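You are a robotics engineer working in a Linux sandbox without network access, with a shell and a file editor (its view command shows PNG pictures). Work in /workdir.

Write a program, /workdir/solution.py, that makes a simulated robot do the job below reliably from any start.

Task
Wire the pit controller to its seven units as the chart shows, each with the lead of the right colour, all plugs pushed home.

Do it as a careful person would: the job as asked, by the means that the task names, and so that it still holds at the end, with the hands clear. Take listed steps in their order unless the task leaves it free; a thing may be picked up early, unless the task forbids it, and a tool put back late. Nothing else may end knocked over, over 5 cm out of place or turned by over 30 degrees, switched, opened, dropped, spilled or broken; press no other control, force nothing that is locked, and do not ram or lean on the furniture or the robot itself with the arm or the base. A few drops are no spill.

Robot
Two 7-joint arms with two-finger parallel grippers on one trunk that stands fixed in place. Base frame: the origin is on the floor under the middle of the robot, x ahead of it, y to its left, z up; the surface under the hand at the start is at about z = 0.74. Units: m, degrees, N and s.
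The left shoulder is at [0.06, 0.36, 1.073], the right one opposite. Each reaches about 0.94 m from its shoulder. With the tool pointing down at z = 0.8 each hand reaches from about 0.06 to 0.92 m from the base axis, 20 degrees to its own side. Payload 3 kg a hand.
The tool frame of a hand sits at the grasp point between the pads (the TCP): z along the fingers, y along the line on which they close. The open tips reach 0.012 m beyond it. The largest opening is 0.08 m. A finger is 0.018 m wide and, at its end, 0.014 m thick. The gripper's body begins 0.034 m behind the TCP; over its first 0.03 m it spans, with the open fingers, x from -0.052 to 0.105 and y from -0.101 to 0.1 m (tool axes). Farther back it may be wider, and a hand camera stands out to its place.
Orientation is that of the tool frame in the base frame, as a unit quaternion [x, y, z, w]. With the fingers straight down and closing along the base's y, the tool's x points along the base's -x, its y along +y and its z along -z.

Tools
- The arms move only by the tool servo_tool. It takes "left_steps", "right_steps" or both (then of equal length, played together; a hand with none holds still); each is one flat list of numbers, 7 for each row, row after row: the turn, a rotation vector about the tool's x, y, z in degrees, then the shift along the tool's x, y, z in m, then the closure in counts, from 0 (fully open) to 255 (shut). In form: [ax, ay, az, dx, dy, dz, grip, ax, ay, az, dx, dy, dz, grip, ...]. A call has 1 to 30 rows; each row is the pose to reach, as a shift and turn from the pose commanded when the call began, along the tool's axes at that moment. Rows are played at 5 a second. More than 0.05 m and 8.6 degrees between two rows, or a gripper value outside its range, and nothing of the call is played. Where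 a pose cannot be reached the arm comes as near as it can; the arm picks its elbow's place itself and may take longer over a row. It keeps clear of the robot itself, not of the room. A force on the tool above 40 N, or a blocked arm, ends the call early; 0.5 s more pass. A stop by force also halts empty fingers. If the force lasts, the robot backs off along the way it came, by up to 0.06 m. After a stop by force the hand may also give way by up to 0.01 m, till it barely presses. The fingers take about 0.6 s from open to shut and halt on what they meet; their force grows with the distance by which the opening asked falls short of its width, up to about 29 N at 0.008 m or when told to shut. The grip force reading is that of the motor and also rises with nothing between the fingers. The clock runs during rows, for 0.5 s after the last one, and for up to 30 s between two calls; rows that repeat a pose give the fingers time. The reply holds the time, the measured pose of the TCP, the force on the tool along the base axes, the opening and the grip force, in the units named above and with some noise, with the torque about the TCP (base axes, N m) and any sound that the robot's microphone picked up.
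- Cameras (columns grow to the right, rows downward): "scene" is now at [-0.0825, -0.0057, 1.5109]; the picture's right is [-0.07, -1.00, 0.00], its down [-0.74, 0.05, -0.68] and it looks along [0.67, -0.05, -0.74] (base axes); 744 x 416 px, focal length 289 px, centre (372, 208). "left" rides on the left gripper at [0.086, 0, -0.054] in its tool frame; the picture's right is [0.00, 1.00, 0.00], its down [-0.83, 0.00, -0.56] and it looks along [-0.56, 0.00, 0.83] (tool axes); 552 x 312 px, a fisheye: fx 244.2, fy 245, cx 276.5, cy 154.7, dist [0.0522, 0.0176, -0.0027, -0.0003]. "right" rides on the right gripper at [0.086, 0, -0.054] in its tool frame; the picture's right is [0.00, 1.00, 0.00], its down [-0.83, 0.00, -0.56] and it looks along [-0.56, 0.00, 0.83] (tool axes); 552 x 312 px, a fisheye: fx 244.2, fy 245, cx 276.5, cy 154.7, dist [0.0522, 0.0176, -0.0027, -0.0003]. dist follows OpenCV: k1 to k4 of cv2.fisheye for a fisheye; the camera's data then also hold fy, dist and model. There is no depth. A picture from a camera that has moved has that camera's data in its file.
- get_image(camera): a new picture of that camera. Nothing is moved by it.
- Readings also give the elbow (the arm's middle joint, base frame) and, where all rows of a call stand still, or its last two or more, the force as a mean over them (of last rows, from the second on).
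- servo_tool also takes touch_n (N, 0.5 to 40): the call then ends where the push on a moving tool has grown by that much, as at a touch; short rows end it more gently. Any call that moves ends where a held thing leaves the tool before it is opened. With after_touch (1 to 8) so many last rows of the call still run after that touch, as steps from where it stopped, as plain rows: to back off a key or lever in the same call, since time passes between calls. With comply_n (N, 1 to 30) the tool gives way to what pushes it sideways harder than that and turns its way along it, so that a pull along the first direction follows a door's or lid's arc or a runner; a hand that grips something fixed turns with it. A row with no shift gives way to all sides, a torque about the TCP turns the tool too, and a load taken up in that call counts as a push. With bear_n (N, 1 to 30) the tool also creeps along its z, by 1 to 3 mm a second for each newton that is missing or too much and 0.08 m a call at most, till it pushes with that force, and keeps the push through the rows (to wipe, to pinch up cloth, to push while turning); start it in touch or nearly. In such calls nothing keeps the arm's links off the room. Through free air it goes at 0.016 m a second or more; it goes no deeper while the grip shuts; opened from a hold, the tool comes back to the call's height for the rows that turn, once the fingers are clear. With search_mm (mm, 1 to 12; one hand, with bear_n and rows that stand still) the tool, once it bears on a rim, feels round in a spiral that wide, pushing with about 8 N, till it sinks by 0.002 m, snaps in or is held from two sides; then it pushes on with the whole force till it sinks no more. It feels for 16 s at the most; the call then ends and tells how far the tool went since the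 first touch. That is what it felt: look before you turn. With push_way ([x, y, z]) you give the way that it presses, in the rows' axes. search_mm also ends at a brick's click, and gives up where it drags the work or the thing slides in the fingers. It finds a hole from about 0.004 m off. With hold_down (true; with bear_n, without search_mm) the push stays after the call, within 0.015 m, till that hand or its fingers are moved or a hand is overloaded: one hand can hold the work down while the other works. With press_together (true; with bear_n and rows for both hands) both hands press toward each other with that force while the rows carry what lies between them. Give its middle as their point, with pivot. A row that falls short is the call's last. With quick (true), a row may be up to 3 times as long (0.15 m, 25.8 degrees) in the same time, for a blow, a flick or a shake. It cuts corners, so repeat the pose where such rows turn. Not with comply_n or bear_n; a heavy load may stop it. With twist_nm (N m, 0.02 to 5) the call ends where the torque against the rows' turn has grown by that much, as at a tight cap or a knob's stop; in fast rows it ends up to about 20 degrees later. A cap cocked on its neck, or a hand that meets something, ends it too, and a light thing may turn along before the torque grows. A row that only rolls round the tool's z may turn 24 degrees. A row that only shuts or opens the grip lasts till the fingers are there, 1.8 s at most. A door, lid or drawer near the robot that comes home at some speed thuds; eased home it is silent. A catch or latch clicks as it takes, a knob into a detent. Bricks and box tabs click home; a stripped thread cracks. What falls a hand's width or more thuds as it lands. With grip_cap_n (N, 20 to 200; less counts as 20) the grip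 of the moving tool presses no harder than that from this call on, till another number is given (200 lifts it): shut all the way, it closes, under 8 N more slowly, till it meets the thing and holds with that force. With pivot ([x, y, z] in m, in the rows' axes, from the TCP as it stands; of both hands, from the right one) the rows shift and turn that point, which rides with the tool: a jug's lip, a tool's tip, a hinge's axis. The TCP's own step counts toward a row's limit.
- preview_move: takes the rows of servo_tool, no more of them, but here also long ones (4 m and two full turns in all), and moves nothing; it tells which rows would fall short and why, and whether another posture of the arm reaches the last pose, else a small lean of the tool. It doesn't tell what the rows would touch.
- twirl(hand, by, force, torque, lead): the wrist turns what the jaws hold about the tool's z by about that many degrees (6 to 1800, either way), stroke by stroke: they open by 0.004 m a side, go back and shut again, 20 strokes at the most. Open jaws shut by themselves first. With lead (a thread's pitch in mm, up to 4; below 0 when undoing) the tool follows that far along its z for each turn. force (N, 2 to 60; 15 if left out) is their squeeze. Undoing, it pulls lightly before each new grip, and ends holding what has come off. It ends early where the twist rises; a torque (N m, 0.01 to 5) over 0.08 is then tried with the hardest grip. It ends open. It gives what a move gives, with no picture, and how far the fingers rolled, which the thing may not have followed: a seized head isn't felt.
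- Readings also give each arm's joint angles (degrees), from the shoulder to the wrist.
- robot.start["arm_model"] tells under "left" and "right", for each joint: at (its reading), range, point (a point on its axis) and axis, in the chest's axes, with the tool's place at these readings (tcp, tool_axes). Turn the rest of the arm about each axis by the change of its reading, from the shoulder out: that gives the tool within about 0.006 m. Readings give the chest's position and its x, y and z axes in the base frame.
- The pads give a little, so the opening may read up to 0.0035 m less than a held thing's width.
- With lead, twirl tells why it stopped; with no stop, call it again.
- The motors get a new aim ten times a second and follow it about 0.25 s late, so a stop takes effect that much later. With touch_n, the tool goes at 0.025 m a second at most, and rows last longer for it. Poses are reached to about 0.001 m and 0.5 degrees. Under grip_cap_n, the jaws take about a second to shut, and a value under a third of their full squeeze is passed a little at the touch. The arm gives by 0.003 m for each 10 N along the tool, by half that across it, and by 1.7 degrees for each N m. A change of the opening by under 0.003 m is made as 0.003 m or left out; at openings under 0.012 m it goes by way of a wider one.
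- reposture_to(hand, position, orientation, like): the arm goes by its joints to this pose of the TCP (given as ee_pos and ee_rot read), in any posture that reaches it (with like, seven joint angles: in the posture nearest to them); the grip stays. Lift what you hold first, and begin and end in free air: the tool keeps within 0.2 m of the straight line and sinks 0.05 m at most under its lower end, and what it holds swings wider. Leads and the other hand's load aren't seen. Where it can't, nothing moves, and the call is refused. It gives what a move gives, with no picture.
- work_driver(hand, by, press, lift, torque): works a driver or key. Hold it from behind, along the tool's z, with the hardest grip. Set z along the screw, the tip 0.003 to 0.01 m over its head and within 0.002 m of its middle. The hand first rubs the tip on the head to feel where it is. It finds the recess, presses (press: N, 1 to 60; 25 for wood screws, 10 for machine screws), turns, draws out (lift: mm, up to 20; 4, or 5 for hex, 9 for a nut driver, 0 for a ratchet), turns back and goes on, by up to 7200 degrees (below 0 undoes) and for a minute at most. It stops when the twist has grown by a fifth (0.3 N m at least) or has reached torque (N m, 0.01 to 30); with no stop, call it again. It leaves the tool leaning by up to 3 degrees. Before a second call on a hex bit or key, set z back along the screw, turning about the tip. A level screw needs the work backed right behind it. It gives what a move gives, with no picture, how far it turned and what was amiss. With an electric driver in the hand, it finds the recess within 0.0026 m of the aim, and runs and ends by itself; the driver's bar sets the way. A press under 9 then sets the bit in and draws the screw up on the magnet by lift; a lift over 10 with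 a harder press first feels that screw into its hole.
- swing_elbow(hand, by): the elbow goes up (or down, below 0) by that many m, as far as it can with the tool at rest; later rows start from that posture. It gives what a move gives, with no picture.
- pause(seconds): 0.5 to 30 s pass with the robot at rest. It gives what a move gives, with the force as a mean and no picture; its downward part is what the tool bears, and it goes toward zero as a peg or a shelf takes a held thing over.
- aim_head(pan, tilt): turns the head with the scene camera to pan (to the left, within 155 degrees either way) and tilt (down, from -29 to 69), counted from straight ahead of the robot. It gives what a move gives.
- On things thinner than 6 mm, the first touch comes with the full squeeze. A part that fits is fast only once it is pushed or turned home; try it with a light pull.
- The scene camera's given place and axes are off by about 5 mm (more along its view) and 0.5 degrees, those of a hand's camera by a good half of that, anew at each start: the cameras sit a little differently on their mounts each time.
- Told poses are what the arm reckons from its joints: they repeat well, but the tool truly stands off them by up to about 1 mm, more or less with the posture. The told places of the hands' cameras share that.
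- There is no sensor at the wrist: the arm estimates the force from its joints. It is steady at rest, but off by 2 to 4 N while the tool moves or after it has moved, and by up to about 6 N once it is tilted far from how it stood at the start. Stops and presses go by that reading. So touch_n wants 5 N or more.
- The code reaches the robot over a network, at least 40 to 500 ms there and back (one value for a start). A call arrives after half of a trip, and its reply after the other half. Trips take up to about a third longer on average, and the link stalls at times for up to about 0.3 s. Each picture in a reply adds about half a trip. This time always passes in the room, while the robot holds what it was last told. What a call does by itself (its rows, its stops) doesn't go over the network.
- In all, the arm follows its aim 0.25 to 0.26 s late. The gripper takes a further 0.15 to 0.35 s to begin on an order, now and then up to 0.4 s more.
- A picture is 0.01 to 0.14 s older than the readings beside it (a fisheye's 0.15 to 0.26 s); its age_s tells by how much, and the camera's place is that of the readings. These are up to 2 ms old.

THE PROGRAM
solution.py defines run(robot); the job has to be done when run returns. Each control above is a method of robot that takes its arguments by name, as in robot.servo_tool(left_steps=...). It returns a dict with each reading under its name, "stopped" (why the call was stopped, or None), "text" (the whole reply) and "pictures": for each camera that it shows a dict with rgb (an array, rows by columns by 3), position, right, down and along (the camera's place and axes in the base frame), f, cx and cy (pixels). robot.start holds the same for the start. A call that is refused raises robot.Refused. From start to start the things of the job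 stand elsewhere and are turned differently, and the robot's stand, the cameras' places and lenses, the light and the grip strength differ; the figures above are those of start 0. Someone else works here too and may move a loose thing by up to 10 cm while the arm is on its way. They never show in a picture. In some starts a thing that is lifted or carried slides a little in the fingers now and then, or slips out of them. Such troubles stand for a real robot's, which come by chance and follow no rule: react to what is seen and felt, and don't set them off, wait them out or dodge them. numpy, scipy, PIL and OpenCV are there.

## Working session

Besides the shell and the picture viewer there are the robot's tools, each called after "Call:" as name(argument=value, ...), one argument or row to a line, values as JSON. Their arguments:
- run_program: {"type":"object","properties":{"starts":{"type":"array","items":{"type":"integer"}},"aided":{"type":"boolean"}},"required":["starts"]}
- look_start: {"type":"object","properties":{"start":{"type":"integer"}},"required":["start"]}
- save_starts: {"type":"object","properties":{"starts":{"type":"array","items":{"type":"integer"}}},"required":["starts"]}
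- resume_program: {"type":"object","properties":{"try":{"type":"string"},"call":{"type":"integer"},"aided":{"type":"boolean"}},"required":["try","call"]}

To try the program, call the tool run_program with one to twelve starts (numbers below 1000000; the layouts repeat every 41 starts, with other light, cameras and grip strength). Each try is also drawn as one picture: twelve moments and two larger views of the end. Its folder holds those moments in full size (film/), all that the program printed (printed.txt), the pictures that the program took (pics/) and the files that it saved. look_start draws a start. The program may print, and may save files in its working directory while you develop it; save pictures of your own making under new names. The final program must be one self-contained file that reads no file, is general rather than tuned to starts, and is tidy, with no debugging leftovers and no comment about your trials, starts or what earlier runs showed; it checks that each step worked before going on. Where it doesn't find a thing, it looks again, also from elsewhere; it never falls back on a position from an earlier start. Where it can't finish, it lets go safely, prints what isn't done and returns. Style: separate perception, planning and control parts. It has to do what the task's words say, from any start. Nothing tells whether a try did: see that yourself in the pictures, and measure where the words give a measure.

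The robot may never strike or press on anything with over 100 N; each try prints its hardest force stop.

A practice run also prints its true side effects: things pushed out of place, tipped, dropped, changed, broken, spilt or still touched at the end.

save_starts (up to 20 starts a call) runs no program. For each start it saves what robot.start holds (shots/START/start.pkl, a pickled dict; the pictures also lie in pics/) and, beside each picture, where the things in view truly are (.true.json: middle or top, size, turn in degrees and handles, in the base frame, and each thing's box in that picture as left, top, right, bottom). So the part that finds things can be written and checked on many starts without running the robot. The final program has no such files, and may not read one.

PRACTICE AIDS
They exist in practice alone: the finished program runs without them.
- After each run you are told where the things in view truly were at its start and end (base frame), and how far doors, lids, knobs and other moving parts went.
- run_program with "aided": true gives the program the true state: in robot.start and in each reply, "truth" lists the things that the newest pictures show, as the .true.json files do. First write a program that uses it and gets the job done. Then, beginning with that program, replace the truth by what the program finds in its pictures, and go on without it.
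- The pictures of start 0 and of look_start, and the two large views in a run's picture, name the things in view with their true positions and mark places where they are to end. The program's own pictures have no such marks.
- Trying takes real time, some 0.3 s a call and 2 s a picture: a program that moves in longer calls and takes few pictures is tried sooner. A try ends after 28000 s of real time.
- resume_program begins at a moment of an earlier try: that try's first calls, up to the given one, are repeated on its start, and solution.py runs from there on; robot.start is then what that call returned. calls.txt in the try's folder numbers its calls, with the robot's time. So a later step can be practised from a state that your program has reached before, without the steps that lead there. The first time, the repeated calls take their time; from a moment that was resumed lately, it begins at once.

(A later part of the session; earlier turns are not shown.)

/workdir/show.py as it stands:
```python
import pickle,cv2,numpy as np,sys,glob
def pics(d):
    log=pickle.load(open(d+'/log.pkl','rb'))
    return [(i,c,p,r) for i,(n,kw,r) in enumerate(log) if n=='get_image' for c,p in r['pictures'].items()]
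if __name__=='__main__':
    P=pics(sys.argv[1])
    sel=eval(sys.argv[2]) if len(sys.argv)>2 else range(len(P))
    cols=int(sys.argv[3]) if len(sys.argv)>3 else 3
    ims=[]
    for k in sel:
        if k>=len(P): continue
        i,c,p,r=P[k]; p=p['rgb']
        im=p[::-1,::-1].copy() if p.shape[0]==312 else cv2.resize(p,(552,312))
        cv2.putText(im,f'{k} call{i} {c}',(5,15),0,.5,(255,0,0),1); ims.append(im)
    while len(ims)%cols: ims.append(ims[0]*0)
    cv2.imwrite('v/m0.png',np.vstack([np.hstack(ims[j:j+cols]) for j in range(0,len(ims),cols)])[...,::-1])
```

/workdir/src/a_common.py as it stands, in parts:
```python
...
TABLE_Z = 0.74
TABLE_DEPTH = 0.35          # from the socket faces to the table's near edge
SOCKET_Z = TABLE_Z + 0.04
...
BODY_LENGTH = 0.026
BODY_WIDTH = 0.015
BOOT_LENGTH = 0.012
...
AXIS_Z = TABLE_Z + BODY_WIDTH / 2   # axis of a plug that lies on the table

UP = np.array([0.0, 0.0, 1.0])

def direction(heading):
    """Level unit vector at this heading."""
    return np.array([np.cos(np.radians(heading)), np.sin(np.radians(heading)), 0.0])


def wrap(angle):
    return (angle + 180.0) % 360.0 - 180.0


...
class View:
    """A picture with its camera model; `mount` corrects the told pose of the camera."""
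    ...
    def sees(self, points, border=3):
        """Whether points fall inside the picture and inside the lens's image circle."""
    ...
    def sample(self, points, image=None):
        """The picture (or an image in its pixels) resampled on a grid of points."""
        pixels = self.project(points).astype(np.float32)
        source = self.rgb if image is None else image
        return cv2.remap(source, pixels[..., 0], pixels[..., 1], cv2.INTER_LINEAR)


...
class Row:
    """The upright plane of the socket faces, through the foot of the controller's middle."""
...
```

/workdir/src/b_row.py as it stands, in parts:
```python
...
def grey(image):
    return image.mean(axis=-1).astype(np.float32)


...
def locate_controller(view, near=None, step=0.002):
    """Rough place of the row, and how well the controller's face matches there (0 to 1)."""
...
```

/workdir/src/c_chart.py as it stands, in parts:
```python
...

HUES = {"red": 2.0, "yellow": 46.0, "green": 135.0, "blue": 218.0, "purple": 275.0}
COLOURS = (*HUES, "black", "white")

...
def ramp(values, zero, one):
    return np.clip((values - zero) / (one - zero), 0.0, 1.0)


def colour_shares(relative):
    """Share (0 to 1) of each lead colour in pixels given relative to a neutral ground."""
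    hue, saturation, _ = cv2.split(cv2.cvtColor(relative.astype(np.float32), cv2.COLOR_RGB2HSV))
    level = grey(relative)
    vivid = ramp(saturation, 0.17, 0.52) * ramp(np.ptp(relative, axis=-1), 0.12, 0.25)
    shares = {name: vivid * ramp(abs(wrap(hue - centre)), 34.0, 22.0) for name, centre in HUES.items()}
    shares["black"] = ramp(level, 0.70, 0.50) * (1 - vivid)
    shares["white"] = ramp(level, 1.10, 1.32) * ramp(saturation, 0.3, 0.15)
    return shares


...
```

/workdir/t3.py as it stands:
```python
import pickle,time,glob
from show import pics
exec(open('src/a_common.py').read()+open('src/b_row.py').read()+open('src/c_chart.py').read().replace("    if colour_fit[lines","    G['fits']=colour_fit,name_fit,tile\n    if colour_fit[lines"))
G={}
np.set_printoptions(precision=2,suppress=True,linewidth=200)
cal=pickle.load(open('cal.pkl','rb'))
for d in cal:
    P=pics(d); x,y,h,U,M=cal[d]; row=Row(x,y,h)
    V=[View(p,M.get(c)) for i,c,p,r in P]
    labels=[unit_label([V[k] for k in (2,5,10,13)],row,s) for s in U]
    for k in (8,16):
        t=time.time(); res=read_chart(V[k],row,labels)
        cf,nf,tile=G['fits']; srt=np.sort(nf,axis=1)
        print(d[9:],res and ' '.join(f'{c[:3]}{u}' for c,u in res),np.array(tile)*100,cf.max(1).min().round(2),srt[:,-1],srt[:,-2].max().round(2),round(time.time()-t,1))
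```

View /workdir/v/m0.png

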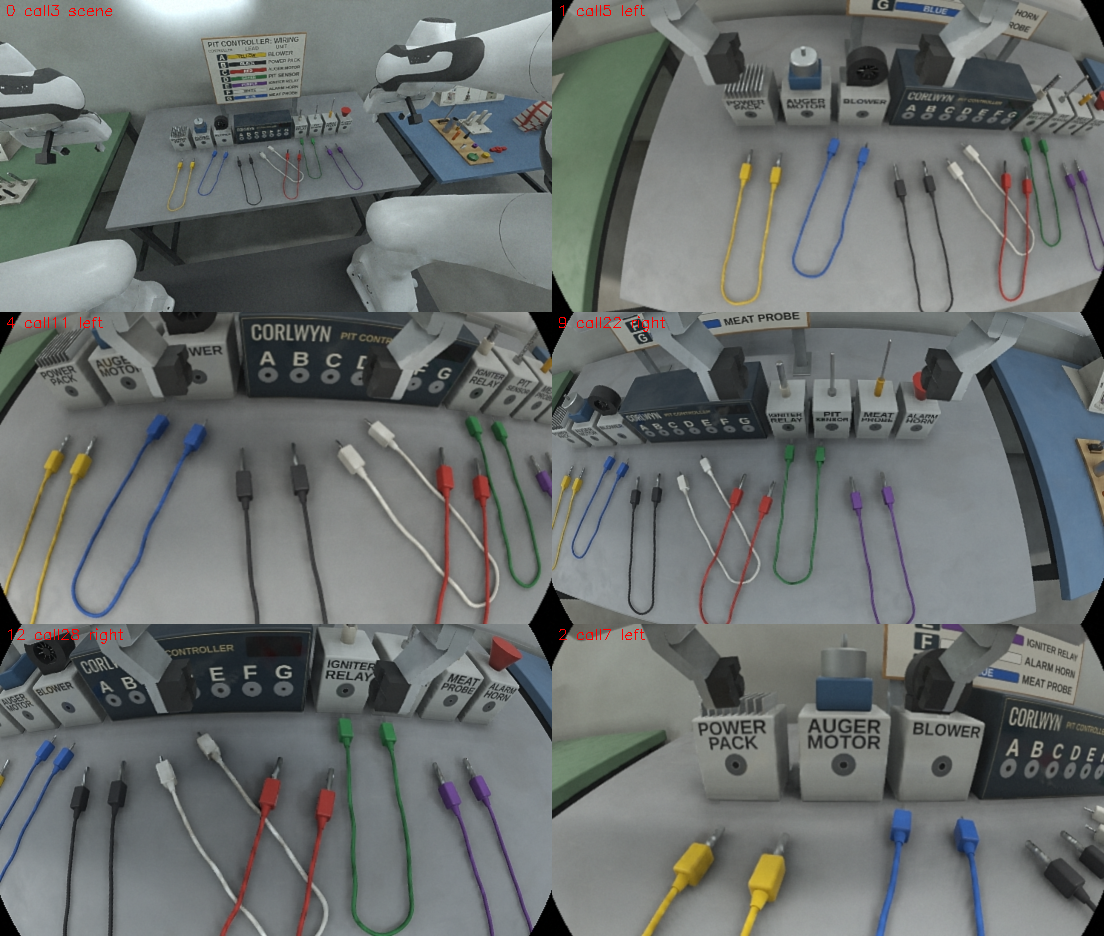

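```bash
cd /workdir && cat > src/d_plugs.py <<'EOF'
# =============================================================================
# Perception: leads on the table
# =============================================================================

@dataclass
class Plug:
    """A loose plug: the middle of its body and the heading of its pin."""

    colour: str
    centre: np.ndarray
    heading: float
    score: float = 1.0

    def point(self, ahead=0.0, left=0.0):
        ahead, left = (np.asarray(v, float)[..., None] for v in (ahead, left))
        return self.centre + ahead * direction(self.heading) + left * direction(self.heading + 90)


def box_corners(half_length, half_width):
    return np.array(list(itertools.product((-half_length, half_length), *[(-half_width, half_width)] * 2)))


def masked_median(image, valid, size):
    """Median of the valid pixels round each pixel (the others count half as dark, half as light)."""
    checks = 255 * (np.indices(valid.shape).sum(axis=0) % 2)
    return cv2.medianBlur(np.where(valid[..., None], image, checks[..., None]).astype(np.uint8), size)


class TableMap:
    """A hand camera's picture redrawn from straight above, split into the leads' colours."""

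    STEP = 0.001
    HALF_WIDTH = 0.64

    def __init__(self, view, row, seated_sides=()):
        self.view, self.row = view, row
        side, out = np.meshgrid(np.arange(self.HALF_WIDTH, -self.HALF_WIDTH, -self.STEP),
                                np.arange(0.0, TABLE_DEPTH, self.STEP))
        points = row.point(side, out, AXIS_Z)
        rays = points - view.origin
        self.range = np.linalg.norm(rays, axis=-1)
        ground_out = row.out(view.origin + rays * (view.origin[2] - TABLE_Z) / (view.origin[2] - AXIS_Z))
        self.valid = (view.sees(points) & (ground_out > 0.003) & (ground_out < TABLE_DEPTH - 0.006)
                      & (rays @ view.axes[1] < FINGER_FREE_SLOPE * (rays @ view.axes[2]))
                      & (-rays[..., 2] > 0.5 * self.range))
        for seated in seated_sides:
            corners = box_corners(0.021, 0.011)
            self.valid &= self._outline(row.point(seated + corners[:, 1], 0.02 + corners[:, 0],
                                                  SOCKET_Z + corners[:, 2]), self.valid.shape) == 0
        self.rgb = view.sample(points)
        ground = masked_median(self.rgb[::3, ::3], self.valid[::3, ::3], 25)
        ground = cv2.resize(cv2.blur(ground.astype(np.float32), (5, 5)), self.valid.shape[::-1])
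        self.relative = cv2.GaussianBlur(self.rgb, (0, 0), 0.6) / np.maximum(ground, 10)
        self.shares = {colour: (share * self.valid).astype(np.float32)
                       for colour, share in colour_shares(self.relative).items()}
        self.bare = (self.valid * np.clip(1 - sum(self.shares.values()), 0, 1)).astype(np.float32)

    def pixels(self, points):
        """Column and row in the map at which the camera shows these points."""
        rays = np.asarray(points) - self.view.origin
        flat = self.view.origin + rays * (AXIS_Z - self.view.origin[2]) / rays[..., 2:]
        return np.stack([self.HALF_WIDTH - self.row.side(flat), self.row.out(flat)], axis=-1) / self.STEP

    def place(self, column, line):
        return self.row.point(self.HALF_WIDTH - column * self.STEP, line * self.STEP, AXIS_Z)

    def read(self, image, points):
        """Values of a map image at points; nothing outside the map."""
        return map_coordinates(image, np.moveaxis(self.pixels(points)[..., ::-1], -1, 0), order=1)

    def _outline(self, points, shape, corner=(0, 0)):
        hull = cv2.convexHull(np.round((self.pixels(points) - corner) * 16).astype(np.int32))
        return cv2.fillConvexPoly(np.zeros(shape, np.uint8), hull, 255, cv2.LINE_AA, shift=4)

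    def _template(self, plug, radius):
        """Weights that are high on the plug's body and boot as the camera would show them."""
        corner = np.round(self.pixels(plug.centre)) - radius
        shape = (2 * radius + 1,) * 2
        body = box_corners(BODY_LENGTH / 2 - 0.0005, BODY_WIDTH / 2 - 0.0005)
        boot = box_corners(BOOT_LENGTH / 2 + 0.002, 0.003) - (BODY_LENGTH / 2 + BOOT_LENGTH / 2, 0, 0)
        mask = np.maximum(*[self._outline(plug.point(part[:, 0], part[:, 1]) + part[:, 2:] * UP, shape, corner)
                            for part in (body, boot)]).astype(np.float32) / 255
        return cv2.GaussianBlur(mask, (0, 0), 1.3) / mask.sum()

    def _cord_trail(self, plug):
        """How well a cord of the plug's colour leads away behind it (0 to 1)."""
        length = np.arange(0.02, 0.06, 0.002)
        slope, bend = np.meshgrid(np.linspace(-0.5, 0.5, 17), np.linspace(-20, 20, 13))
        angle = slope[..., None] + bend[..., None] * np.arange(0.0, 0.06, 0.002)
        back, left = (0.002 * np.cumsum(f(angle), axis=-1)[..., -len(length):] for f in (np.cos, np.sin))
        trail = plug.point(-BODY_LENGTH / 2 - BOOT_LENGTH - back, left) - 0.004 * UP
        return np.minimum(1.5 * self.read(self.shares[plug.colour], trail), 1).mean(axis=-1).max()

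    def _fit(self, colour, evidence, column, line, radius=44, play=7):
        """The plug that best covers the patch of its colour at this pixel."""
        window = cv2.getRectSubPix(evidence, (2 * (radius + play) + 1,) * 2, (float(column), float(line)))

        def attempt(heading):
            template = self._template(Plug(colour, self.place(column, line), heading), radius)
            match = cv2.matchTemplate(window, template, cv2.TM_CCORR)
            near_best = np.maximum(match - (match.max() - 0.02), 0)
            down, right = (np.indices(match.shape) * near_best).sum(axis=(1, 2)) / near_best.sum() - play
            return Plug(colour, self.place(column + right, line + down), heading, match.max())

        def refine(heading):
            fits = [attempt(heading + turn) for turn in range(-18, 19, 3)]
            scores = np.array([fit.score for fit in fits])
            weights = np.maximum(scores - (scores.max() - 0.015), 0)
            return attempt(wrap(np.average([fit.heading for fit in fits], weights=weights)))

        rough = max((attempt(heading) for heading in range(-180, 180, 15)), key=lambda fit: fit.score)
        return max((refine(rough.heading + turn) for turn in (0, 180)),
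                   key=lambda fit: fit.score + 0.5 * self._cord_trail(fit))

    def plugs(self, colour):
        """The loose plugs of a colour that the picture shows, the clearest first."""
        evidence = self.shares[colour] - self.bare
        blobs = cv2.GaussianBlur(self.shares[colour], (0, 0), 5.0)
        found = []
        for _ in range(5):
            _, strength, _, (column, line) = cv2.minMaxLoc(blobs)
            if strength < 0.45:
                break
            plug = self._fit(colour, evidence, column, line)
            cv2.circle(blobs, (column, line), 14, 0, -1)
            if plug.score > 0.3:
                found.append(plug)
                body = self._outline(plug.point(*box_corners(0.017, 0.009).T[:2]), blobs.shape) > 0
                blobs[body], evidence[body] = 0, -1
        return sorted(found, key=lambda plug: -plug.score)
EOF
python3 - <<'EOF'
import re
s=open('/workdir/src/a_common.py').read()
if 'FINGER_FREE_SLOPE' not in s:
    s=s.replace('UP = np.array','FINGER_FREE_SLOPE = 0.24    # a hand camera shows its fingers below this slope of the rays\n\nUP = np.array')
open('/workdir/src/a_common.py','w').write(s)
EOF
cat > t4.py <<'EOF'
import pickle,time,glob,sys,json
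from show import pics
exec(''.join(open(f'src/{n}.py').read() for n in ('a_common','b_row','c_chart','d_plugs')))
np.set_printoptions(precision=1,suppress=True,linewidth=200)
cal=pickle.load(open('cal.pkl','rb'))
PAL=dict(red=(255,0,0),yellow=(255,220,0),green=(0,200,0),blue=(0,80,255),purple=(180,0,255),black=(0,0,0),white=(255,255,255))
def draw(m,plugs):
    a=m.rgb.copy(); a[~m.valid]*=0.4
    b=np.zeros_like(a)+128*m.bare[...,None]+(~m.valid)[...,None]*np.array([60,70,60])
    for c,s in m.shares.items(): b+=s[...,None]*PAL[c]
    a=np.clip(a,0,255).astype(np.uint8); b=np.clip(b,0,255).astype(np.uint8)
    for p in plugs:
        q=m.pixels(p.point(np.array([.013,.013,-.013,-.013,.013,.013,.04]),np.array([0,.0075,.0075,-.0075,-.0075,0,0])))
        cv2.polylines(a,[np.round(q*16).astype(np.int32)],False,(0,255,255),1,cv2.LINE_AA,4)
        cv2.putText(a,f'{p.colour[:3]}{p.score:.2f}',tuple((q[2]+(-15,25)).astype(int)),0,.35,(255,255,255),1)
    return a,b
if __name__=='__main__':
  ims=[]
  for d in cal:
    P=pics(d); x,y,h,U,M=cal[d]; row=Row(x,y,h)
    T=[t for t in P[0][3]['truth'] if t['name'].endswith('plug')] if isinstance(P[0][3]['truth'],list) else None
    for k in (1,4,9,12):
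        i,c,p,r=P[k]; t=time.time(); m=TableMap(View(p,M[c]),row); t1=time.time()-t
        pl=[q for c in COLOURS for q in m.plugs(c)]
        s=''
        for q in pl:
            rng=np.linalg.norm(q.centre-m.view.origin)
            tt=[t for t in T if t['name'].startswith(q.colour)]
            if not tt: s+=f' {q.colour[:3]}{q.score:.2f}'; continue
            t=min(tt,key=lambda t:np.linalg.norm(np.array(t['centre'])-q.centre))
            hd=t['yaw']+90; ce=np.array(t['centre'])+direction(hd)*((0.004 if t['size'][2]>.06 else .012)-0.013)
            e=(q.centre-ce)*1000
            s+=f' {q.colour[:3]}{q.score:.2f}({e@direction(hd):.0f},{e@direction(hd+90):.0f},{wrap(q.heading-hd):.0f})'
        print(d[14:],k,s)
        if d.endswith(sys.argv[1]) and k in eval(sys.argv[2]): ims+=draw(m,pl)
  cv2.imwrite('v/m0.png',np.vstack(ims)[...,::-1])
EOF
time python3 t4.py start21 "(1,12)"
```

```text
0 1  red0.55(-1,-0,-2) red0.50(-1,-1,-6) yel0.74(0,-1,1) yel0.71(0,-1,0) blu0.57 blu0.55 whi0.45 whi0.40 whi0.31
0 4  red0.69(-0,-0,-2) red0.68(0,-1,-3) yel0.70(1,-1,-0) yel0.66(1,-1,0) blu0.65 blu0.63 bla0.53(-1,-0,2) bla0.46(-1,0,2) whi0.55 whi0.53
0 9  red0.65(0,-1,2) red0.61(0,-1,3) blu0.35 blu0.35 bla1.00(-145,-740,89) bla0.39(0,-3,-1) bla0.31(-0,-3,-2) whi0.35
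0 12  red0.76(-1,-1,0) red0.71(-1,-0,2) gre0.35(-2,0,-7) gre0.32(-2,-0,-6) bla0.54(-1,-2,1) bla0.52(-1,-3,1) whi0.53
14 1  red0.47(-1,1,-1) red0.44(-1,-1,-0) yel0.70(-1,1,2) yel0.69(-2,1,2) blu0.59 blu0.54 bla0.31(-1,2,0) whi0.66
14 4  red0.63(-0,-0,-0) red0.56(0,-1,1) yel0.67(-1,-0,3) gre0.37(3,0,172) blu0.62 blu0.58 bla0.41(-1,0,-3) whi0.32
14 9  red0.71(-0,-1,2) red0.66(-1,-0,1) yel0.42(-2,-1,-2) blu0.55 blu0.54 bla1.00(-431,-595,69) bla0.65(-2,-1,3) bla0.54(-1,-1,2) whi0.43 whi0.30
14 12  red0.71(-1,-0,-2) red0.69(0,-1,-1) gre0.41(2,-1,177) gre0.36(4,-2,175) blu0.41 bla0.70(-2,-1,3) bla0.48(-2,-1,3) whi0.56 whi0.51
21 1  red0.61(-1,-1,-5) red0.56(-1,-1,-5) yel0.78(-1,0,2) yel0.77(-1,1,2) blu0.62 blu0.61 bla0.40(-2,1,0) bla0.34(-2,1,-1) whi0.39
21 4  red0.74(1,-3,-9) red0.72(-0,-1,-4) yel0.74(-0,1,1) yel0.74(-0,1,1) gre0.32(2,-4,-17) blu0.67 blu0.65 whi0.37
21 9  red0.69(-1,-1,1) red0.65(-1,-1,-0) yel0.56(-1,-1,-2) blu0.57 blu0.54 bla1.00(-245,-693,83) bla0.50(-2,-2,1) bla0.45(-3,-1,1) whi0.58 whi0.37
21 12  red0.77(-1,0,3) red0.74(-0,-0,-2) gre0.41(4,-1,-9) gre0.35(4,-2,-8) blu0.67 bla0.68(-1,-1,3) bla0.58(-2,-1,2) whi0.64 whi0.46
26 1  red0.59(-0,-1,-0) red0.58(-1,-0,1) yel0.77(-1,0,1) yel0.76(-0,1,1) blu0.66 blu0.64 bla0.48(-1,1,-2) whi0.43 whi0.35 whi0.31
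26 4  red0.72(-1,-1,-1) red0.69(-1,-1,0) yel0.75(0,1,-0) yel0.74(-0,0,-1) blu0.66 blu0.61 bla0.56(-1,-0,2) bla0.39(-1,-2,2) whi0.43
26 9  red0.67(1,0,2) red0.66(1,0,2) yel0.52(1,1,-0) blu0.41 blu0.41 bla1.00(-65,-777,100) bla0.42(1,-1,-3) whi0.38
26 12  red0.72(0,1,3) red0.72(1,1,-1) blu0.54 pur0.32(-1,3,-7) bla0.48(0,-0,0) whi0.63 whi0.36
29 1  red0.57(-0,1,-5) red0.55(1,2,-3) yel0.85(-1,2,1) yel0.77(-1,2,1) blu0.65 blu0.57 bla0.32(-1,3,-1) whi0.58 whi0.31
29 4  red0.68(-2,2,-4) red0.64(-1,2,-4) yel0.78(-2,1,2) yel0.75(-1,1,3) gre0.35(1,4,3) gre0.31(1,6,3) blu0.65 blu0.64 bla0.48(-3,2,4) whi0.61 whi0.45
29 9  red0.66(-0,-1,3) red0.66(-1,-0,3) yel0.37(2,2,-135) blu0.45 blu0.42 bla1.00(-216,-726,88) bla0.51(-1,-1,-1) bla0.36(-2,-1,0) whi0.36
29 12  red0.75(0,1,4) red0.73(1,1,-0) gre0.36(1,1,1) gre0.35(1,-0,2) bla0.66(-1,1,3) bla0.36(-1,-0,1) whi0.63 whi0.55
5 1  red0.61(-1,0,-4) red0.56(0,0,-7) yel0.83(-1,0,1) yel0.78(-1,0,2) blu0.61 blu0.57 bla0.42(-2,1,-2) bla0.36(-2,1,-0) whi0.43 whi0.35 whi0.35
5 4  red0.69(-2,1,-3) red0.66(-2,2,-5) yel0.78(-2,1,2) yel0.75(-2,1,3) blu0.66 blu0.63 bla0.65(-2,-0,-0) whi0.55 whi0.33
5 9  red0.66(-1,0,0) red0.64(-1,0,1) yel0.62(-1,0,4) yel0.54(-0,1,7) blu0.58 blu0.47 bla1.00(276,-710,124) bla0.42(-1,-1,2) bla0.30(-1,-1,2) whi0.51 whi0.45
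5 12  red0.79(-1,1,-2) red0.77(-1,1,2) gre0.42(-0,1,-4) gre0.33(5,-2,-14) blu0.60 blu0.57 bla0.55(-1,-0,2) bla0.51(-1,-0,0) whi0.60 whi0.46
9 1  red0.57(-1,0,-2) red0.48(0,-0,-3) yel0.79(-2,0,1) yel0.76(-1,0,1) blu0.62 blu0.56 bla0.39(-1,1,0) bla0.31(-2,1,0) whi0.35
9 4  red0.67(-2,-1,-0) red0.61(-1,-0,-0) yel0.72(-1,-0,2) yel0.72(-1,0,2) blu0.66 blu0.64 bla0.63(-1,-0,1) bla0.58(-2,-1,-2)
9 9  red0.67(-1,-1,2) red0.64(1,-1,1) yel0.58(1,1,1) yel0.43(2,6,54) blu0.42 blu0.39 bla1.00(-265,-712,81) bla0.42(1,-1,-1) bla0.39(-0,-1,1) whi0.58 whi0.48
9 12  red0.74(-0,-1,-1) red0.68(-1,-1,-1) gre0.37(-0,-0,-6) gre0.37(-1,-0,-7) blu0.58 bla0.54(-1,-2,2) bla0.48(-0,-2,1) whi0.64 whi0.63
real	0m42.861s
user	0m41.435s
sys	0m0.532s
```

View /workdir/v/m0.png

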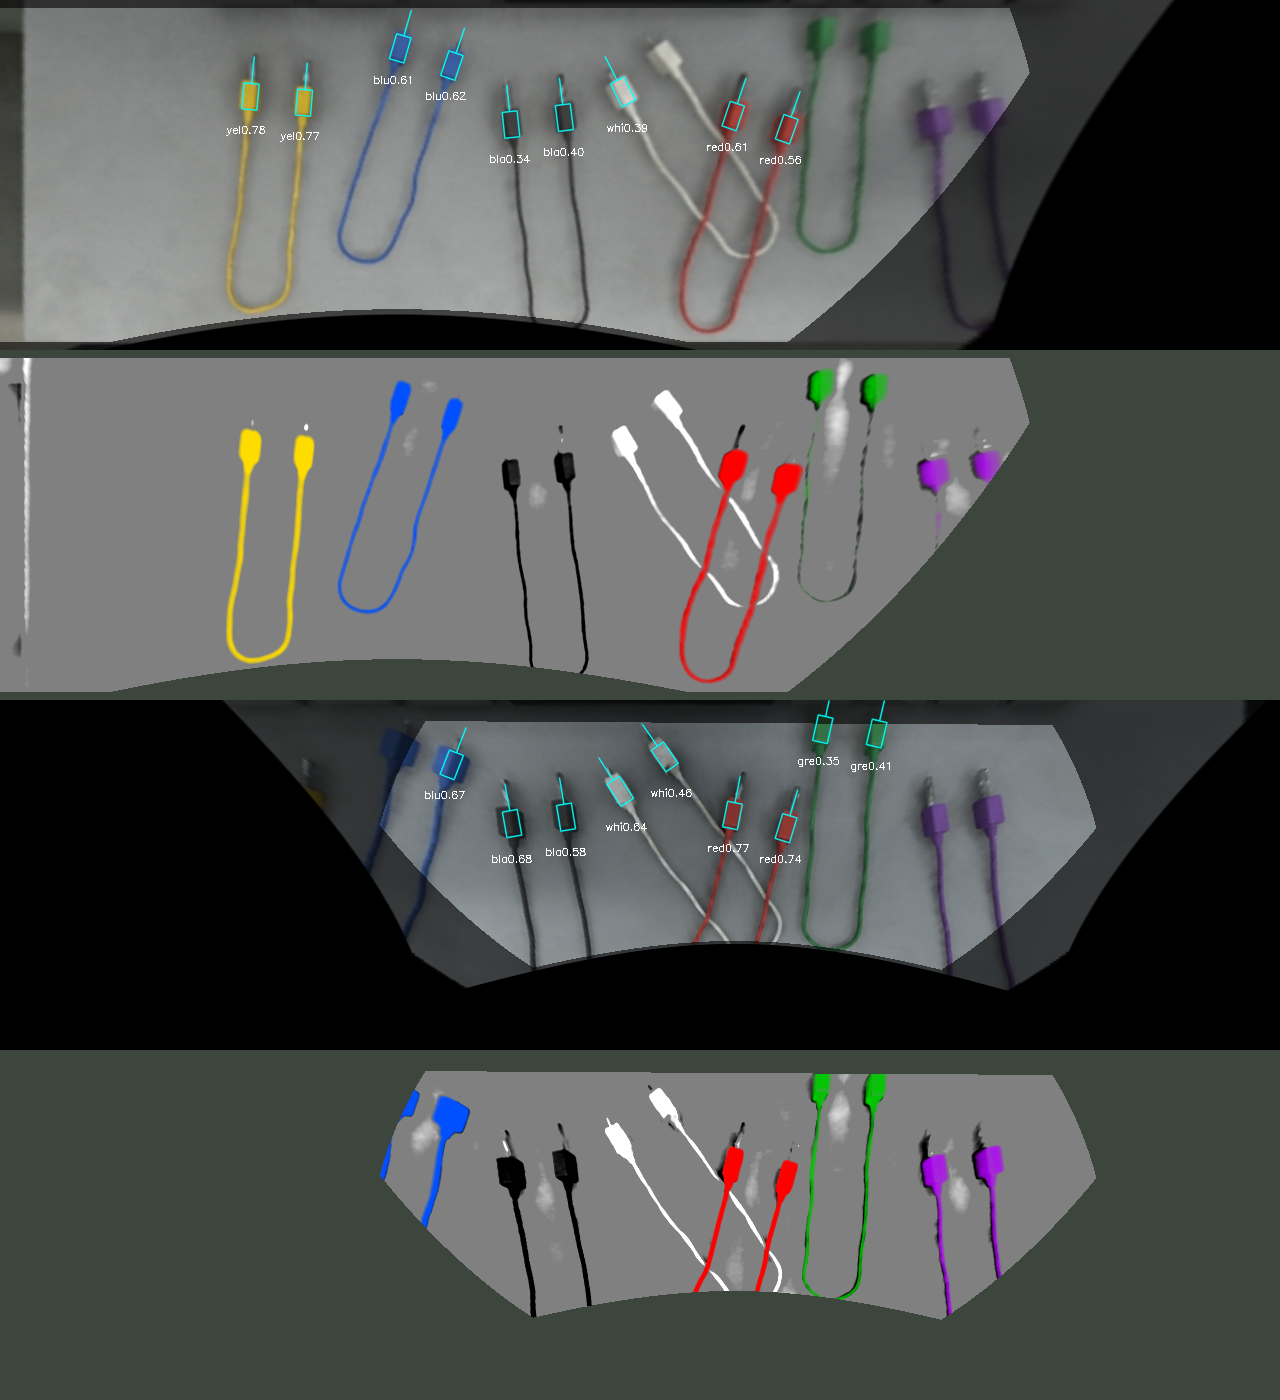

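```bash
cd /workdir && cat > t5.py <<'EOF'
from t4 import *
import collections
S=collections.defaultdict(list)
maps=[]
for n in range(40):
    st=pickle.load(open(f'shots/{n}/start.pkl','rb'))
    T=json.load(open(f'shots/{n}/pics/000_scene.true.json'))['things']
    row,_=locate_controller(View(st['pictures']['scene']))
    for c in ('left','right'):
        m=TableMap(View(st['pictures'][c]),row)
        hsv=cv2.cvtColor(m.relative.astype(np.float32),cv2.COLOR_RGB2HSV); lv=grey(m.relative)
        for t in T:
            if t['name'].endswith(' plug'):
                hd=t['yaw']+90; ce=np.array(t['centre'])+direction(hd)*((0.004 if t['size'][2]>.06 else .012)-0.013)
                u,v=np.round(m.pixels(ce)).astype(int)
                if not(8<v<340 and 8<u<1270) or not m.valid[v-8:v+9,u-8:u+9].all() or m.range[v,u]>0.5: continue
                w=cv2.blur(m.relative[v-8:v+9,u-8:u+9].astype(np.float32),(5,5))
                k=np.unravel_index((-w.mean(-1) if 'black' in t['name'] else np.ptp(w,axis=-1)/w.max(-1)).argmax(),(17,17))
                px=w[k]; h=cv2.cvtColor(px[None,None],cv2.COLOR_RGB2HSV)[0,0]
                S[t['name']].append([wrap(h[0]-HUES.get(t['name'].split()[0],0)),h[1]*100,np.ptp(px)*100,px.mean()*100])
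        S['table'].append(np.median(m.rgb[m.valid],axis=0).tolist()+[0])
        S['whitemax'].append([cv2.blur(lv*m.valid,(7,7))[:,100:-100].max()*100,0,0,0])
for k,v in S.items(): print(k,len(v),*np.percentile(v,[0,5,50,95,100],axis=0).T.round())
EOF
time python3 t5.py
```

```text
black plug 95 [-171. -147.  -24.   98.  180.] [0. 1. 3. 6. 8.] [0. 0. 1. 2. 3.] [25. 26. 34. 49. 53.]
yellow plug 54 [0. 2. 3. 3. 4.] [66. 69. 74. 78. 80.] [ 76. 105. 120. 139. 143.] [ 71. 108. 116. 127. 130.]
table 80 [ 94. 107. 126. 156. 191.] [ 90. 104. 125. 150. 165.] [ 82. 101. 121. 143. 155.] [0. 0. 0. 0. 0.]
whitemax 80 [107. 132. 170. 184. 203.] [0. 0. 0. 0. 0.] [0. 0. 0. 0. 0.] [0. 0. 0. 0. 0.]
red plug 67 [1. 1. 2. 3. 4.] [60. 61. 65. 69. 70.] [ 55.  80.  93. 103. 106.] [45. 75. 82. 88. 94.]
purple plug 57 [-3. -0.  2.  4.  5.] [39. 40. 44. 49. 51.] [25. 31. 44. 55. 58.] [ 39.  49.  84.  98. 100.]
green plug 65 [-7. -3. -2.  1.  4.] [41. 42. 46. 51. 52.] [31. 44. 50. 55. 57.] [48. 72. 77. 84. 91.]
real	0m53.763s
user	0m51.012s
sys	0m0.776s
```

```bash
cd /workdir && python3 - <<'EOF'
s=open('src/c_chart.py').read()
s=s.replace('''HUES = {"red": 2.0, "yellow": 46.0, "green": 135.0, "blue": 218.0, "purple": 275.0}
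COLOURS = (*HUES, "black", "white")''','''TINTS = {"red": (3.0, 0.65), "yellow": (48.0, 0.74), "green": (134.0, 0.46),    # hue, saturation
         "blue": (218.0, 0.65), "purple": (276.0, 0.44)}
COLOURS = (*TINTS, "black", "white")''')
a=s.index('    vivid = ramp(sat'); b=s.index('    return shares')
s=s[:a]+'''    tinted = ramp(np.ptp(relative, axis=-1), 0.06, 0.14)
    shares = {name: tinted * ramp(saturation / full, 0.3, 0.7) * ramp(abs(wrap(hue - centre)), 34.0, 22.0)
              for name, (centre, full) in TINTS.items()}
    neutral = 1 - tinted * ramp(saturation, 0.12, 0.25)
    shares["black"] = neutral * ramp(level, 0.72, 0.55)
    shares["white"] = neutral * ramp(level, 1.17, 1.33)
'''+s[b:]
open('src/c_chart.py','w').write(s)
s=open('src/d_plugs.py').read()
s=s.replace('HALF_WIDTH = 0.64','HALF_WIDTH = 0.58')
s=s.replace('''        blobs = cv2.GaussianBlur(self.shares[colour], (0, 0), 5.0)
''','''        blobs = cv2.GaussianBlur(self.shares[colour], (0, 0), 5.0)
        blobs[cv2.blur(self.shares[colour], (51, 51)) > 0.55] = 0
''')
open('src/d_plugs.py','w').write(s)
EOF
python3 t3.py | cut -c1-150 | head -14; python3 t4.py start26 "(9,4)"; ls runs/00[4-8]*/pics | head -80
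```

```text
start0 yel2 bla0 red1 gre4 pur3 whi6 blu5 [ 14.5 108.  -18. ] 1.0 [0.9  0.94 0.93 0.95 0.94 0.94 0.96] 0.64 1.3
start0 yel2 bla0 red1 gre4 pur3 whi6 blu5 [ 14.7 108.2 -18. ] 1.0 [0.92 0.95 0.93 0.95 0.94 0.96 0.97] 0.64 1.2
start14 yel2 bla0 red1 gre4 pur3 whi6 blu5 [ 14.5 108.2 -18. ] 1.0 [0.95 0.95 0.91 0.94 0.9  0.91 0.92] 0.65 1.3
start14 yel2 bla0 red1 gre4 pur3 whi6 blu5 [ 14.3 108.  -18. ] 1.0 [0.9  0.94 0.94 0.92 0.92 0.94 0.95] 0.62 1.2
start21 yel2 bla0 red1 gre4 pur3 whi6 blu5 [ 14.7 108.  -18. ] 1.0 [0.94 0.96 0.92 0.96 0.93 0.95 0.96] 0.65 1.3
start21 yel2 bla0 red1 gre4 pur3 whi6 blu5 [ 14.5 108.2 -18. ] 1.0 [0.93 0.96 0.94 0.94 0.94 0.95 0.97] 0.65 1.1
start26 yel2 bla0 red1 gre4 pur3 whi6 blu5 [ 14.3 108.2 -17.5] 1.0 [0.93 0.96 0.94 0.93 0.93 0.97 0.95] 0.66 1.3
start26 yel2 bla0 red1 gre4 pur3 whi6 blu5 [ 14.5 108.2 -18. ] 1.0 [0.95 0.96 0.93 0.94 0.95 0.95 0.95] 0.63 1.1
start29 yel2 bla0 red1 gre4 pur3 whi6 blu5 [ 14.5 108.  -18. ] 1.0 [0.96 0.94 0.93 0.92 0.95 0.95 0.96] 0.65 1.0
start29 yel2 bla0 red1 gre4 pur3 whi6 blu5 [ 14.3 108.2 -18. ] 1.0 [0.95 0.95 0.93 0.95 0.94 0.95 0.97] 0.65 0.9
start5 yel2 bla0 red1 gre4 pur3 whi6 blu5 [ 14.5 108.  -18. ] 1.0 [0.94 0.96 0.92 0.95 0.94 0.95 0.96] 0.64 1.0
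start5 yel2 bla0 red1 gre4 pur3 whi6 blu5 [ 14.5 108.  -18. ] 1.0 [0.94 0.94 0.93 0.94 0.95 0.95 0.97] 0.63 0.9
start9 yel2 bla0 red1 gre4 pur3 whi6 blu5 [ 14.5 108.  -18. ] 1.0 [0.95 0.96 0.92 0.95 0.92 0.95 0.97] 0.62 0.9
start9 yel2 bla0 red1 gre4 pur3 whi6 blu5 [ 14.5 108.  -18. ] 1.0 [0.91 0.96 0.94 0.94 0.94 0.95 0.97] 0.63 0.9
0 1  red0.60(-1,-0,-2) red0.55(-1,-1,-6) yel0.71(0,-1,1) yel0.67(0,-1,0) gre0.44(-2,-2,-18) gre0.44(-2,-1,-17) blu0.65 blu0.62 pur0.44(1,-3,96) bla0.47(-2,1,-1) bla0.46(-2,1,0) whi0.36
0 4  red0.71(-0,-0,-2) red0.70(0,-1,-3) yel0.67(1,-1,-1) yel0.63(1,-1,-0) gre0.41(-1,-2,-12) blu0.67 blu0.66 bla0.67(-1,0,2) bla0.67(-1,-0,1) whi0.51 whi0.47
0 9  red0.69(0,-1,2) red0.66(0,-1,3) gre0.69(-0,-1,3) gre0.68(0,-0,3) blu0.43 blu0.42 pur0.64(-1,-1,-0) pur0.61(-2,-1,-1) bla0.54(0,-3,-0) bla0.49(-0,-3,-2)
0 12  red0.78(-1,-1,0) red0.74(-1,-0,2) gre0.69(-2,0,-4) gre0.67(-1,-1,-4) pur0.68(-0,1,1) pur0.64(-1,2,1) bla0.68(-1,-3,1) bla0.67(-1,-2,2) whi0.48
14 1  red0.53(-1,1,-1) red0.51(-1,-1,-0) yel0.67(-1,1,2) yel0.65(-2,1,2) gre0.56(4,-0,169) gre0.40(4,-0,165) blu0.65 blu0.62 pur0.41(-1,-0,-18) bla0.51(-1,2,-0) bla0.48(-2,2,0)
14 4  red0.66(-0,-0,-0) red0.60(0,-1,1) yel0.63(-1,-0,2) gre0.64(2,1,171) blu0.65 blu0.61 bla0.62(-1,0,-2) bla0.35(-1,-1,-3)
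14 9  red0.76(-0,-1,2) red0.71(-1,-0,1) yel0.41(-2,-0,-3) gre0.70(2,-1,-178) gre0.66(2,-1,-179) blu0.59 blu0.57 pur0.73(0,0,0) pur0.69(1,1,-2) bla0.69(-2,-1,2) bla0.64(-1,-1,2) whi0.38
14 12  red0.73(-1,-0,-2) red0.71(0,-1,-1) gre0.74(3,-1,176) gre0.72(2,-1,177) blu0.41 pur0.71(0,2,-7) pur0.68(-0,1,-6) bla0.74(-2,-1,3) bla0.66(-1,-1,2) whi0.53 whi0.47
21 1  red0.65(-1,-1,-4) red0.61(-1,-1,-4) yel0.75(-1,0,2) yel0.75(-1,1,2) gre0.47(-1,-1,-13) gre0.38(-2,-0,-13) blu0.69 blu0.67 pur0.45(-2,1,2) pur0.42(-8,-5,-132) bla0.60(-2,1,1) bla0.57(-2,1,-1)
21 4  red0.75(0,-3,-8) red0.74(-0,-1,-3) yel0.72(-0,1,1) yel0.71(-0,1,1) gre0.56(1,-3,-11) blu0.70 blu0.67 bla0.49(-3,0,3) bla0.40(-4,-0,-1)
21 9  red0.72(-1,-1,1) red0.69(-1,-1,-0) yel0.50(-1,-2,-2) gre0.66(-2,-1,2) gre0.63(-2,-0,4) blu0.62 blu0.59 pur0.69(-2,-1,-2) pur0.63(-2,-1,-1) bla0.63(-2,-2,1) bla0.59(-3,-1,1) whi0.54 whi0.31
21 12  red0.80(-1,0,2) red0.76(-0,-0,-2) gre0.64(0,-1,-5) gre0.55(1,-1,-5) blu0.68 pur0.70(-1,-0,-1) pur0.69(-1,-0,-1) bla0.73(-1,-1,3) bla0.71(-2,-1,3) whi0.62 whi0.41
26 1  red0.64(-0,-1,-1) red0.62(-1,-0,1) yel0.74(-1,0,1) yel0.73(-0,1,1) gre0.37(-1,-1,-14) blu0.72 blu0.70 pur0.54(1,-0,-12) bla0.62(-1,1,-1) bla0.47(-1,-1,-3)
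26 4  red0.74(-1,-1,-1) red0.71(-1,-1,0) yel0.73(0,1,-0) yel0.72(-1,0,-1) gre0.31(3,-2,76) blu0.68 blu0.64 bla0.66(-0,-0,2) bla0.57(-1,-2,1) whi0.37
26 9  red0.71(1,0,2) red0.70(1,0,2) yel0.45(2,1,3) gre0.42(1,-1,0) gre0.32(0,-1,-2) blu0.46 blu0.44 pur0.73(1,1,2) pur0.71(-0,1,-2) bla0.55(1,-1,-2) whi0.32
26 12  red0.75(0,1,3) red0.74(1,1,-1) gre0.58(1,1,-2) gre0.43(0,2,2) blu0.56 pur0.73(-1,3,-5) pur0.71(-1,2,-6) bla0.63(0,-0,1) whi0.59 whi0.33
29 1  red0.60(-1,1,-5) red0.60(1,2,-3) yel0.83(-1,2,1) yel0.74(-1,2,1) gre0.60(1,1,-1) gre0.52(1,3,-0) blu0.71 blu0.64 bla0.54(-1,3,-1) whi0.53
29 4  red0.70(-2,2,-3) red0.66(-1,2,-4) yel0.75(-2,1,3) yel0.72(-1,1,3) gre0.69(0,3,1) gre0.68(0,5,1) blu0.67 blu0.67 bla0.69(-2,2,4) bla0.55(-2,1,-3) whi0.57 whi0.41
29 9  red0.72(-0,-1,2) red0.71(-1,-0,2) yel0.37(2,2,-135) gre0.69(-0,-0,1) gre0.69(-1,-1,3) blu0.51 blu0.47 pur0.63(-0,-0,-1) pur0.59(-1,-0,-2) bla0.60(-1,-1,-1) bla0.49(-2,-1,-1)
29 12  red0.78(0,1,3) red0.74(1,1,-0) gre0.75(1,-0,1) gre0.70(1,1,1) pur0.61(3,2,1) pur0.59(3,3,1) bla0.73(-1,1,2) bla0.53(-1,-0,1) whi0.60 whi0.50
5 1  red0.65(-1,0,-4) red0.59(-0,0,-7) yel0.81(-1,0,1) yel0.75(-1,0,2) gre0.45(1,0,2) gre0.38(0,0,4) blu0.67 blu0.64 pur0.54(3,-4,-29) bla0.62(-2,1,-1) bla0.58(-2,1,-0) whi0.37
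5 4  red0.71(-2,1,-4) red0.68(-2,2,-5) yel0.76(-2,1,2) yel0.73(-2,1,4) gre0.57(-1,2,-1) blu0.68 blu0.66 bla0.73(-2,-0,-1) bla0.40(-3,0,3) whi0.50
5 9  red0.71(-1,0,0) red0.69(-1,0,1) yel0.56(-1,-0,4) yel0.48(-0,1,9) gre0.65(-1,0,-2) gre0.63(-1,1,2) blu0.63 blu0.52 pur0.71(-2,-0,-2) pur0.65(-1,-0,-4) bla0.52(-1,-1,2) bla0.46(-1,-1,1) whi0.42 whi0.35
5 12  red0.81(-1,1,-2) red0.80(-1,1,2) gre0.68(-0,1,-2) gre0.62(1,-0,-7) blu0.62 blu0.57 pur0.71(-1,1,-8) pur0.71(-1,1,-9) bla0.63(-1,-0,0) bla0.63(-1,-0,1) whi0.56 whi0.37
9 1  red0.61(-1,0,-2) red0.52(0,-0,-3) yel0.77(-2,0,1) yel0.73(-1,0,1) gre0.51(-1,1,-8) gre0.46(-1,0,-17) blu0.69 blu0.63 bla0.59(-1,1,-0) bla0.54(-1,1,0)
9 4  red0.69(-2,-1,-0) red0.63(-1,-1,-1) yel0.70(-1,-0,2) yel0.69(-1,0,2) blu0.69 blu0.66 bla0.70(-1,-0,1) bla0.68(-2,-1,-2)
9 9  red0.72(-1,-1,1) red0.68(0,-1,1) yel0.53(1,1,1) yel0.41(-3,7,119) gre0.66(0,-0,3) gre0.65(-0,-1,-2) blu0.47 blu0.44 pur0.75(0,0,0) pur0.59(-0,-1,-0) bla0.57(1,-1,-0) bla0.55(-0,-1,1) whi0.52 whi0.41
9 12  red0.76(-0,-1,-1) red0.70(-1,-1,-1) gre0.67(-1,-1,-5) gre0.67(-0,-0,-4) blu0.60 pur0.65(0,0,9) pur0.64(0,2,-1) bla0.68(-0,-2,2) bla0.62(-0,-2,1) whi0.60 whi0.59
runs/004_start0/pics:
000_left.json
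000_left.png
000_right.json
000_right.png
000_scene.json
000_scene.png
003_scene.json
003_scene.png
005_left.json
005_left.png
007_left.json
007_left.png
010_left.json
010_left.png
012_left.json
012_left.png
014_left.json
014_left.png
016_left.json
016_left.png
020_left.json
020_left.png
024_right.json
024_right.png
026_right.json
026_right.png
029_right.json
029_right.png
031_right.json
031_right.png

runs/005_start0/pics:
000_left.json
000_left.png
000_right.json
000_right.png
000_scene.json
000_scene.png
004_left.json
004_left.png
006_left.json
006_left.png
010_left.json
010_left.png
011_right.json
011_right.png

runs/006_start0/pics:
000_left.json
000_left.png
000_right.json
000_right.png
000_scene.json
000_scene.png
003_left.json
003_left.png
007_left.json
007_left.png
009_left.json
009_left.png
014_left.json
014_left.png
039_left.json
039_left.png
044_left.json
044_left.png
046_left.json
046_left.png
050_right.json
050_right.png
053_right.json
053_right.png
056_right.json
056_right.png
061_right.json
061_right.png
074_right.json
074_right.png
079_right.json
```

View /workdir/v/m0.png

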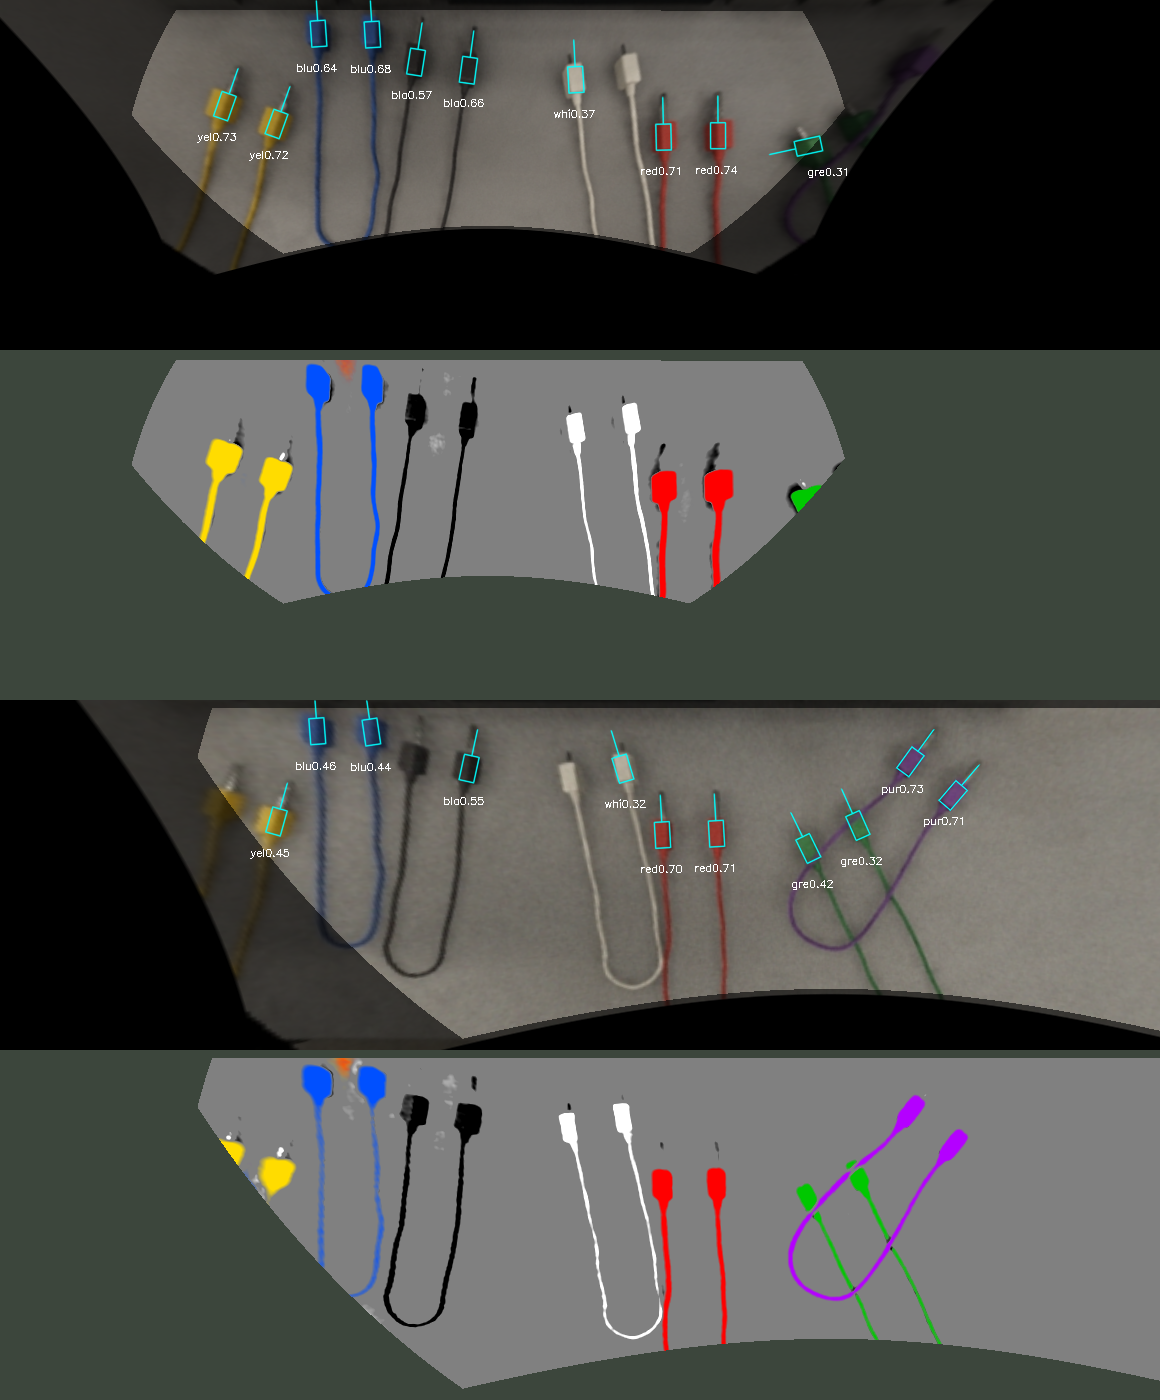

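```bash
cd /workdir && python3 - <<'EOF'
import cv2,numpy as np,glob
fs=sorted(glob.glob('runs/00[5678]_start0/pics/*_left.png')+glob.glob('runs/00[678]_start0/pics/*_right.png'))
fs=[f for f in fs if '/000_' not in f]
print(len(fs))
ims=[]
for f in fs:
    im=cv2.imread(f)[::-1,::-1][:170,156:396].copy(); cv2.putText(im,f[5:8]+f[20:],(3,12),0,.4,(0,0,255),1); ims.append(im)
while len(ims)%6: ims.append(ims[0]*0)
cv2.imwrite('v/m0.png',np.vstack([np.hstack(ims[j:j+6]) for j in range(0,len(ims),6)]))
EOF
```

```text
31
```

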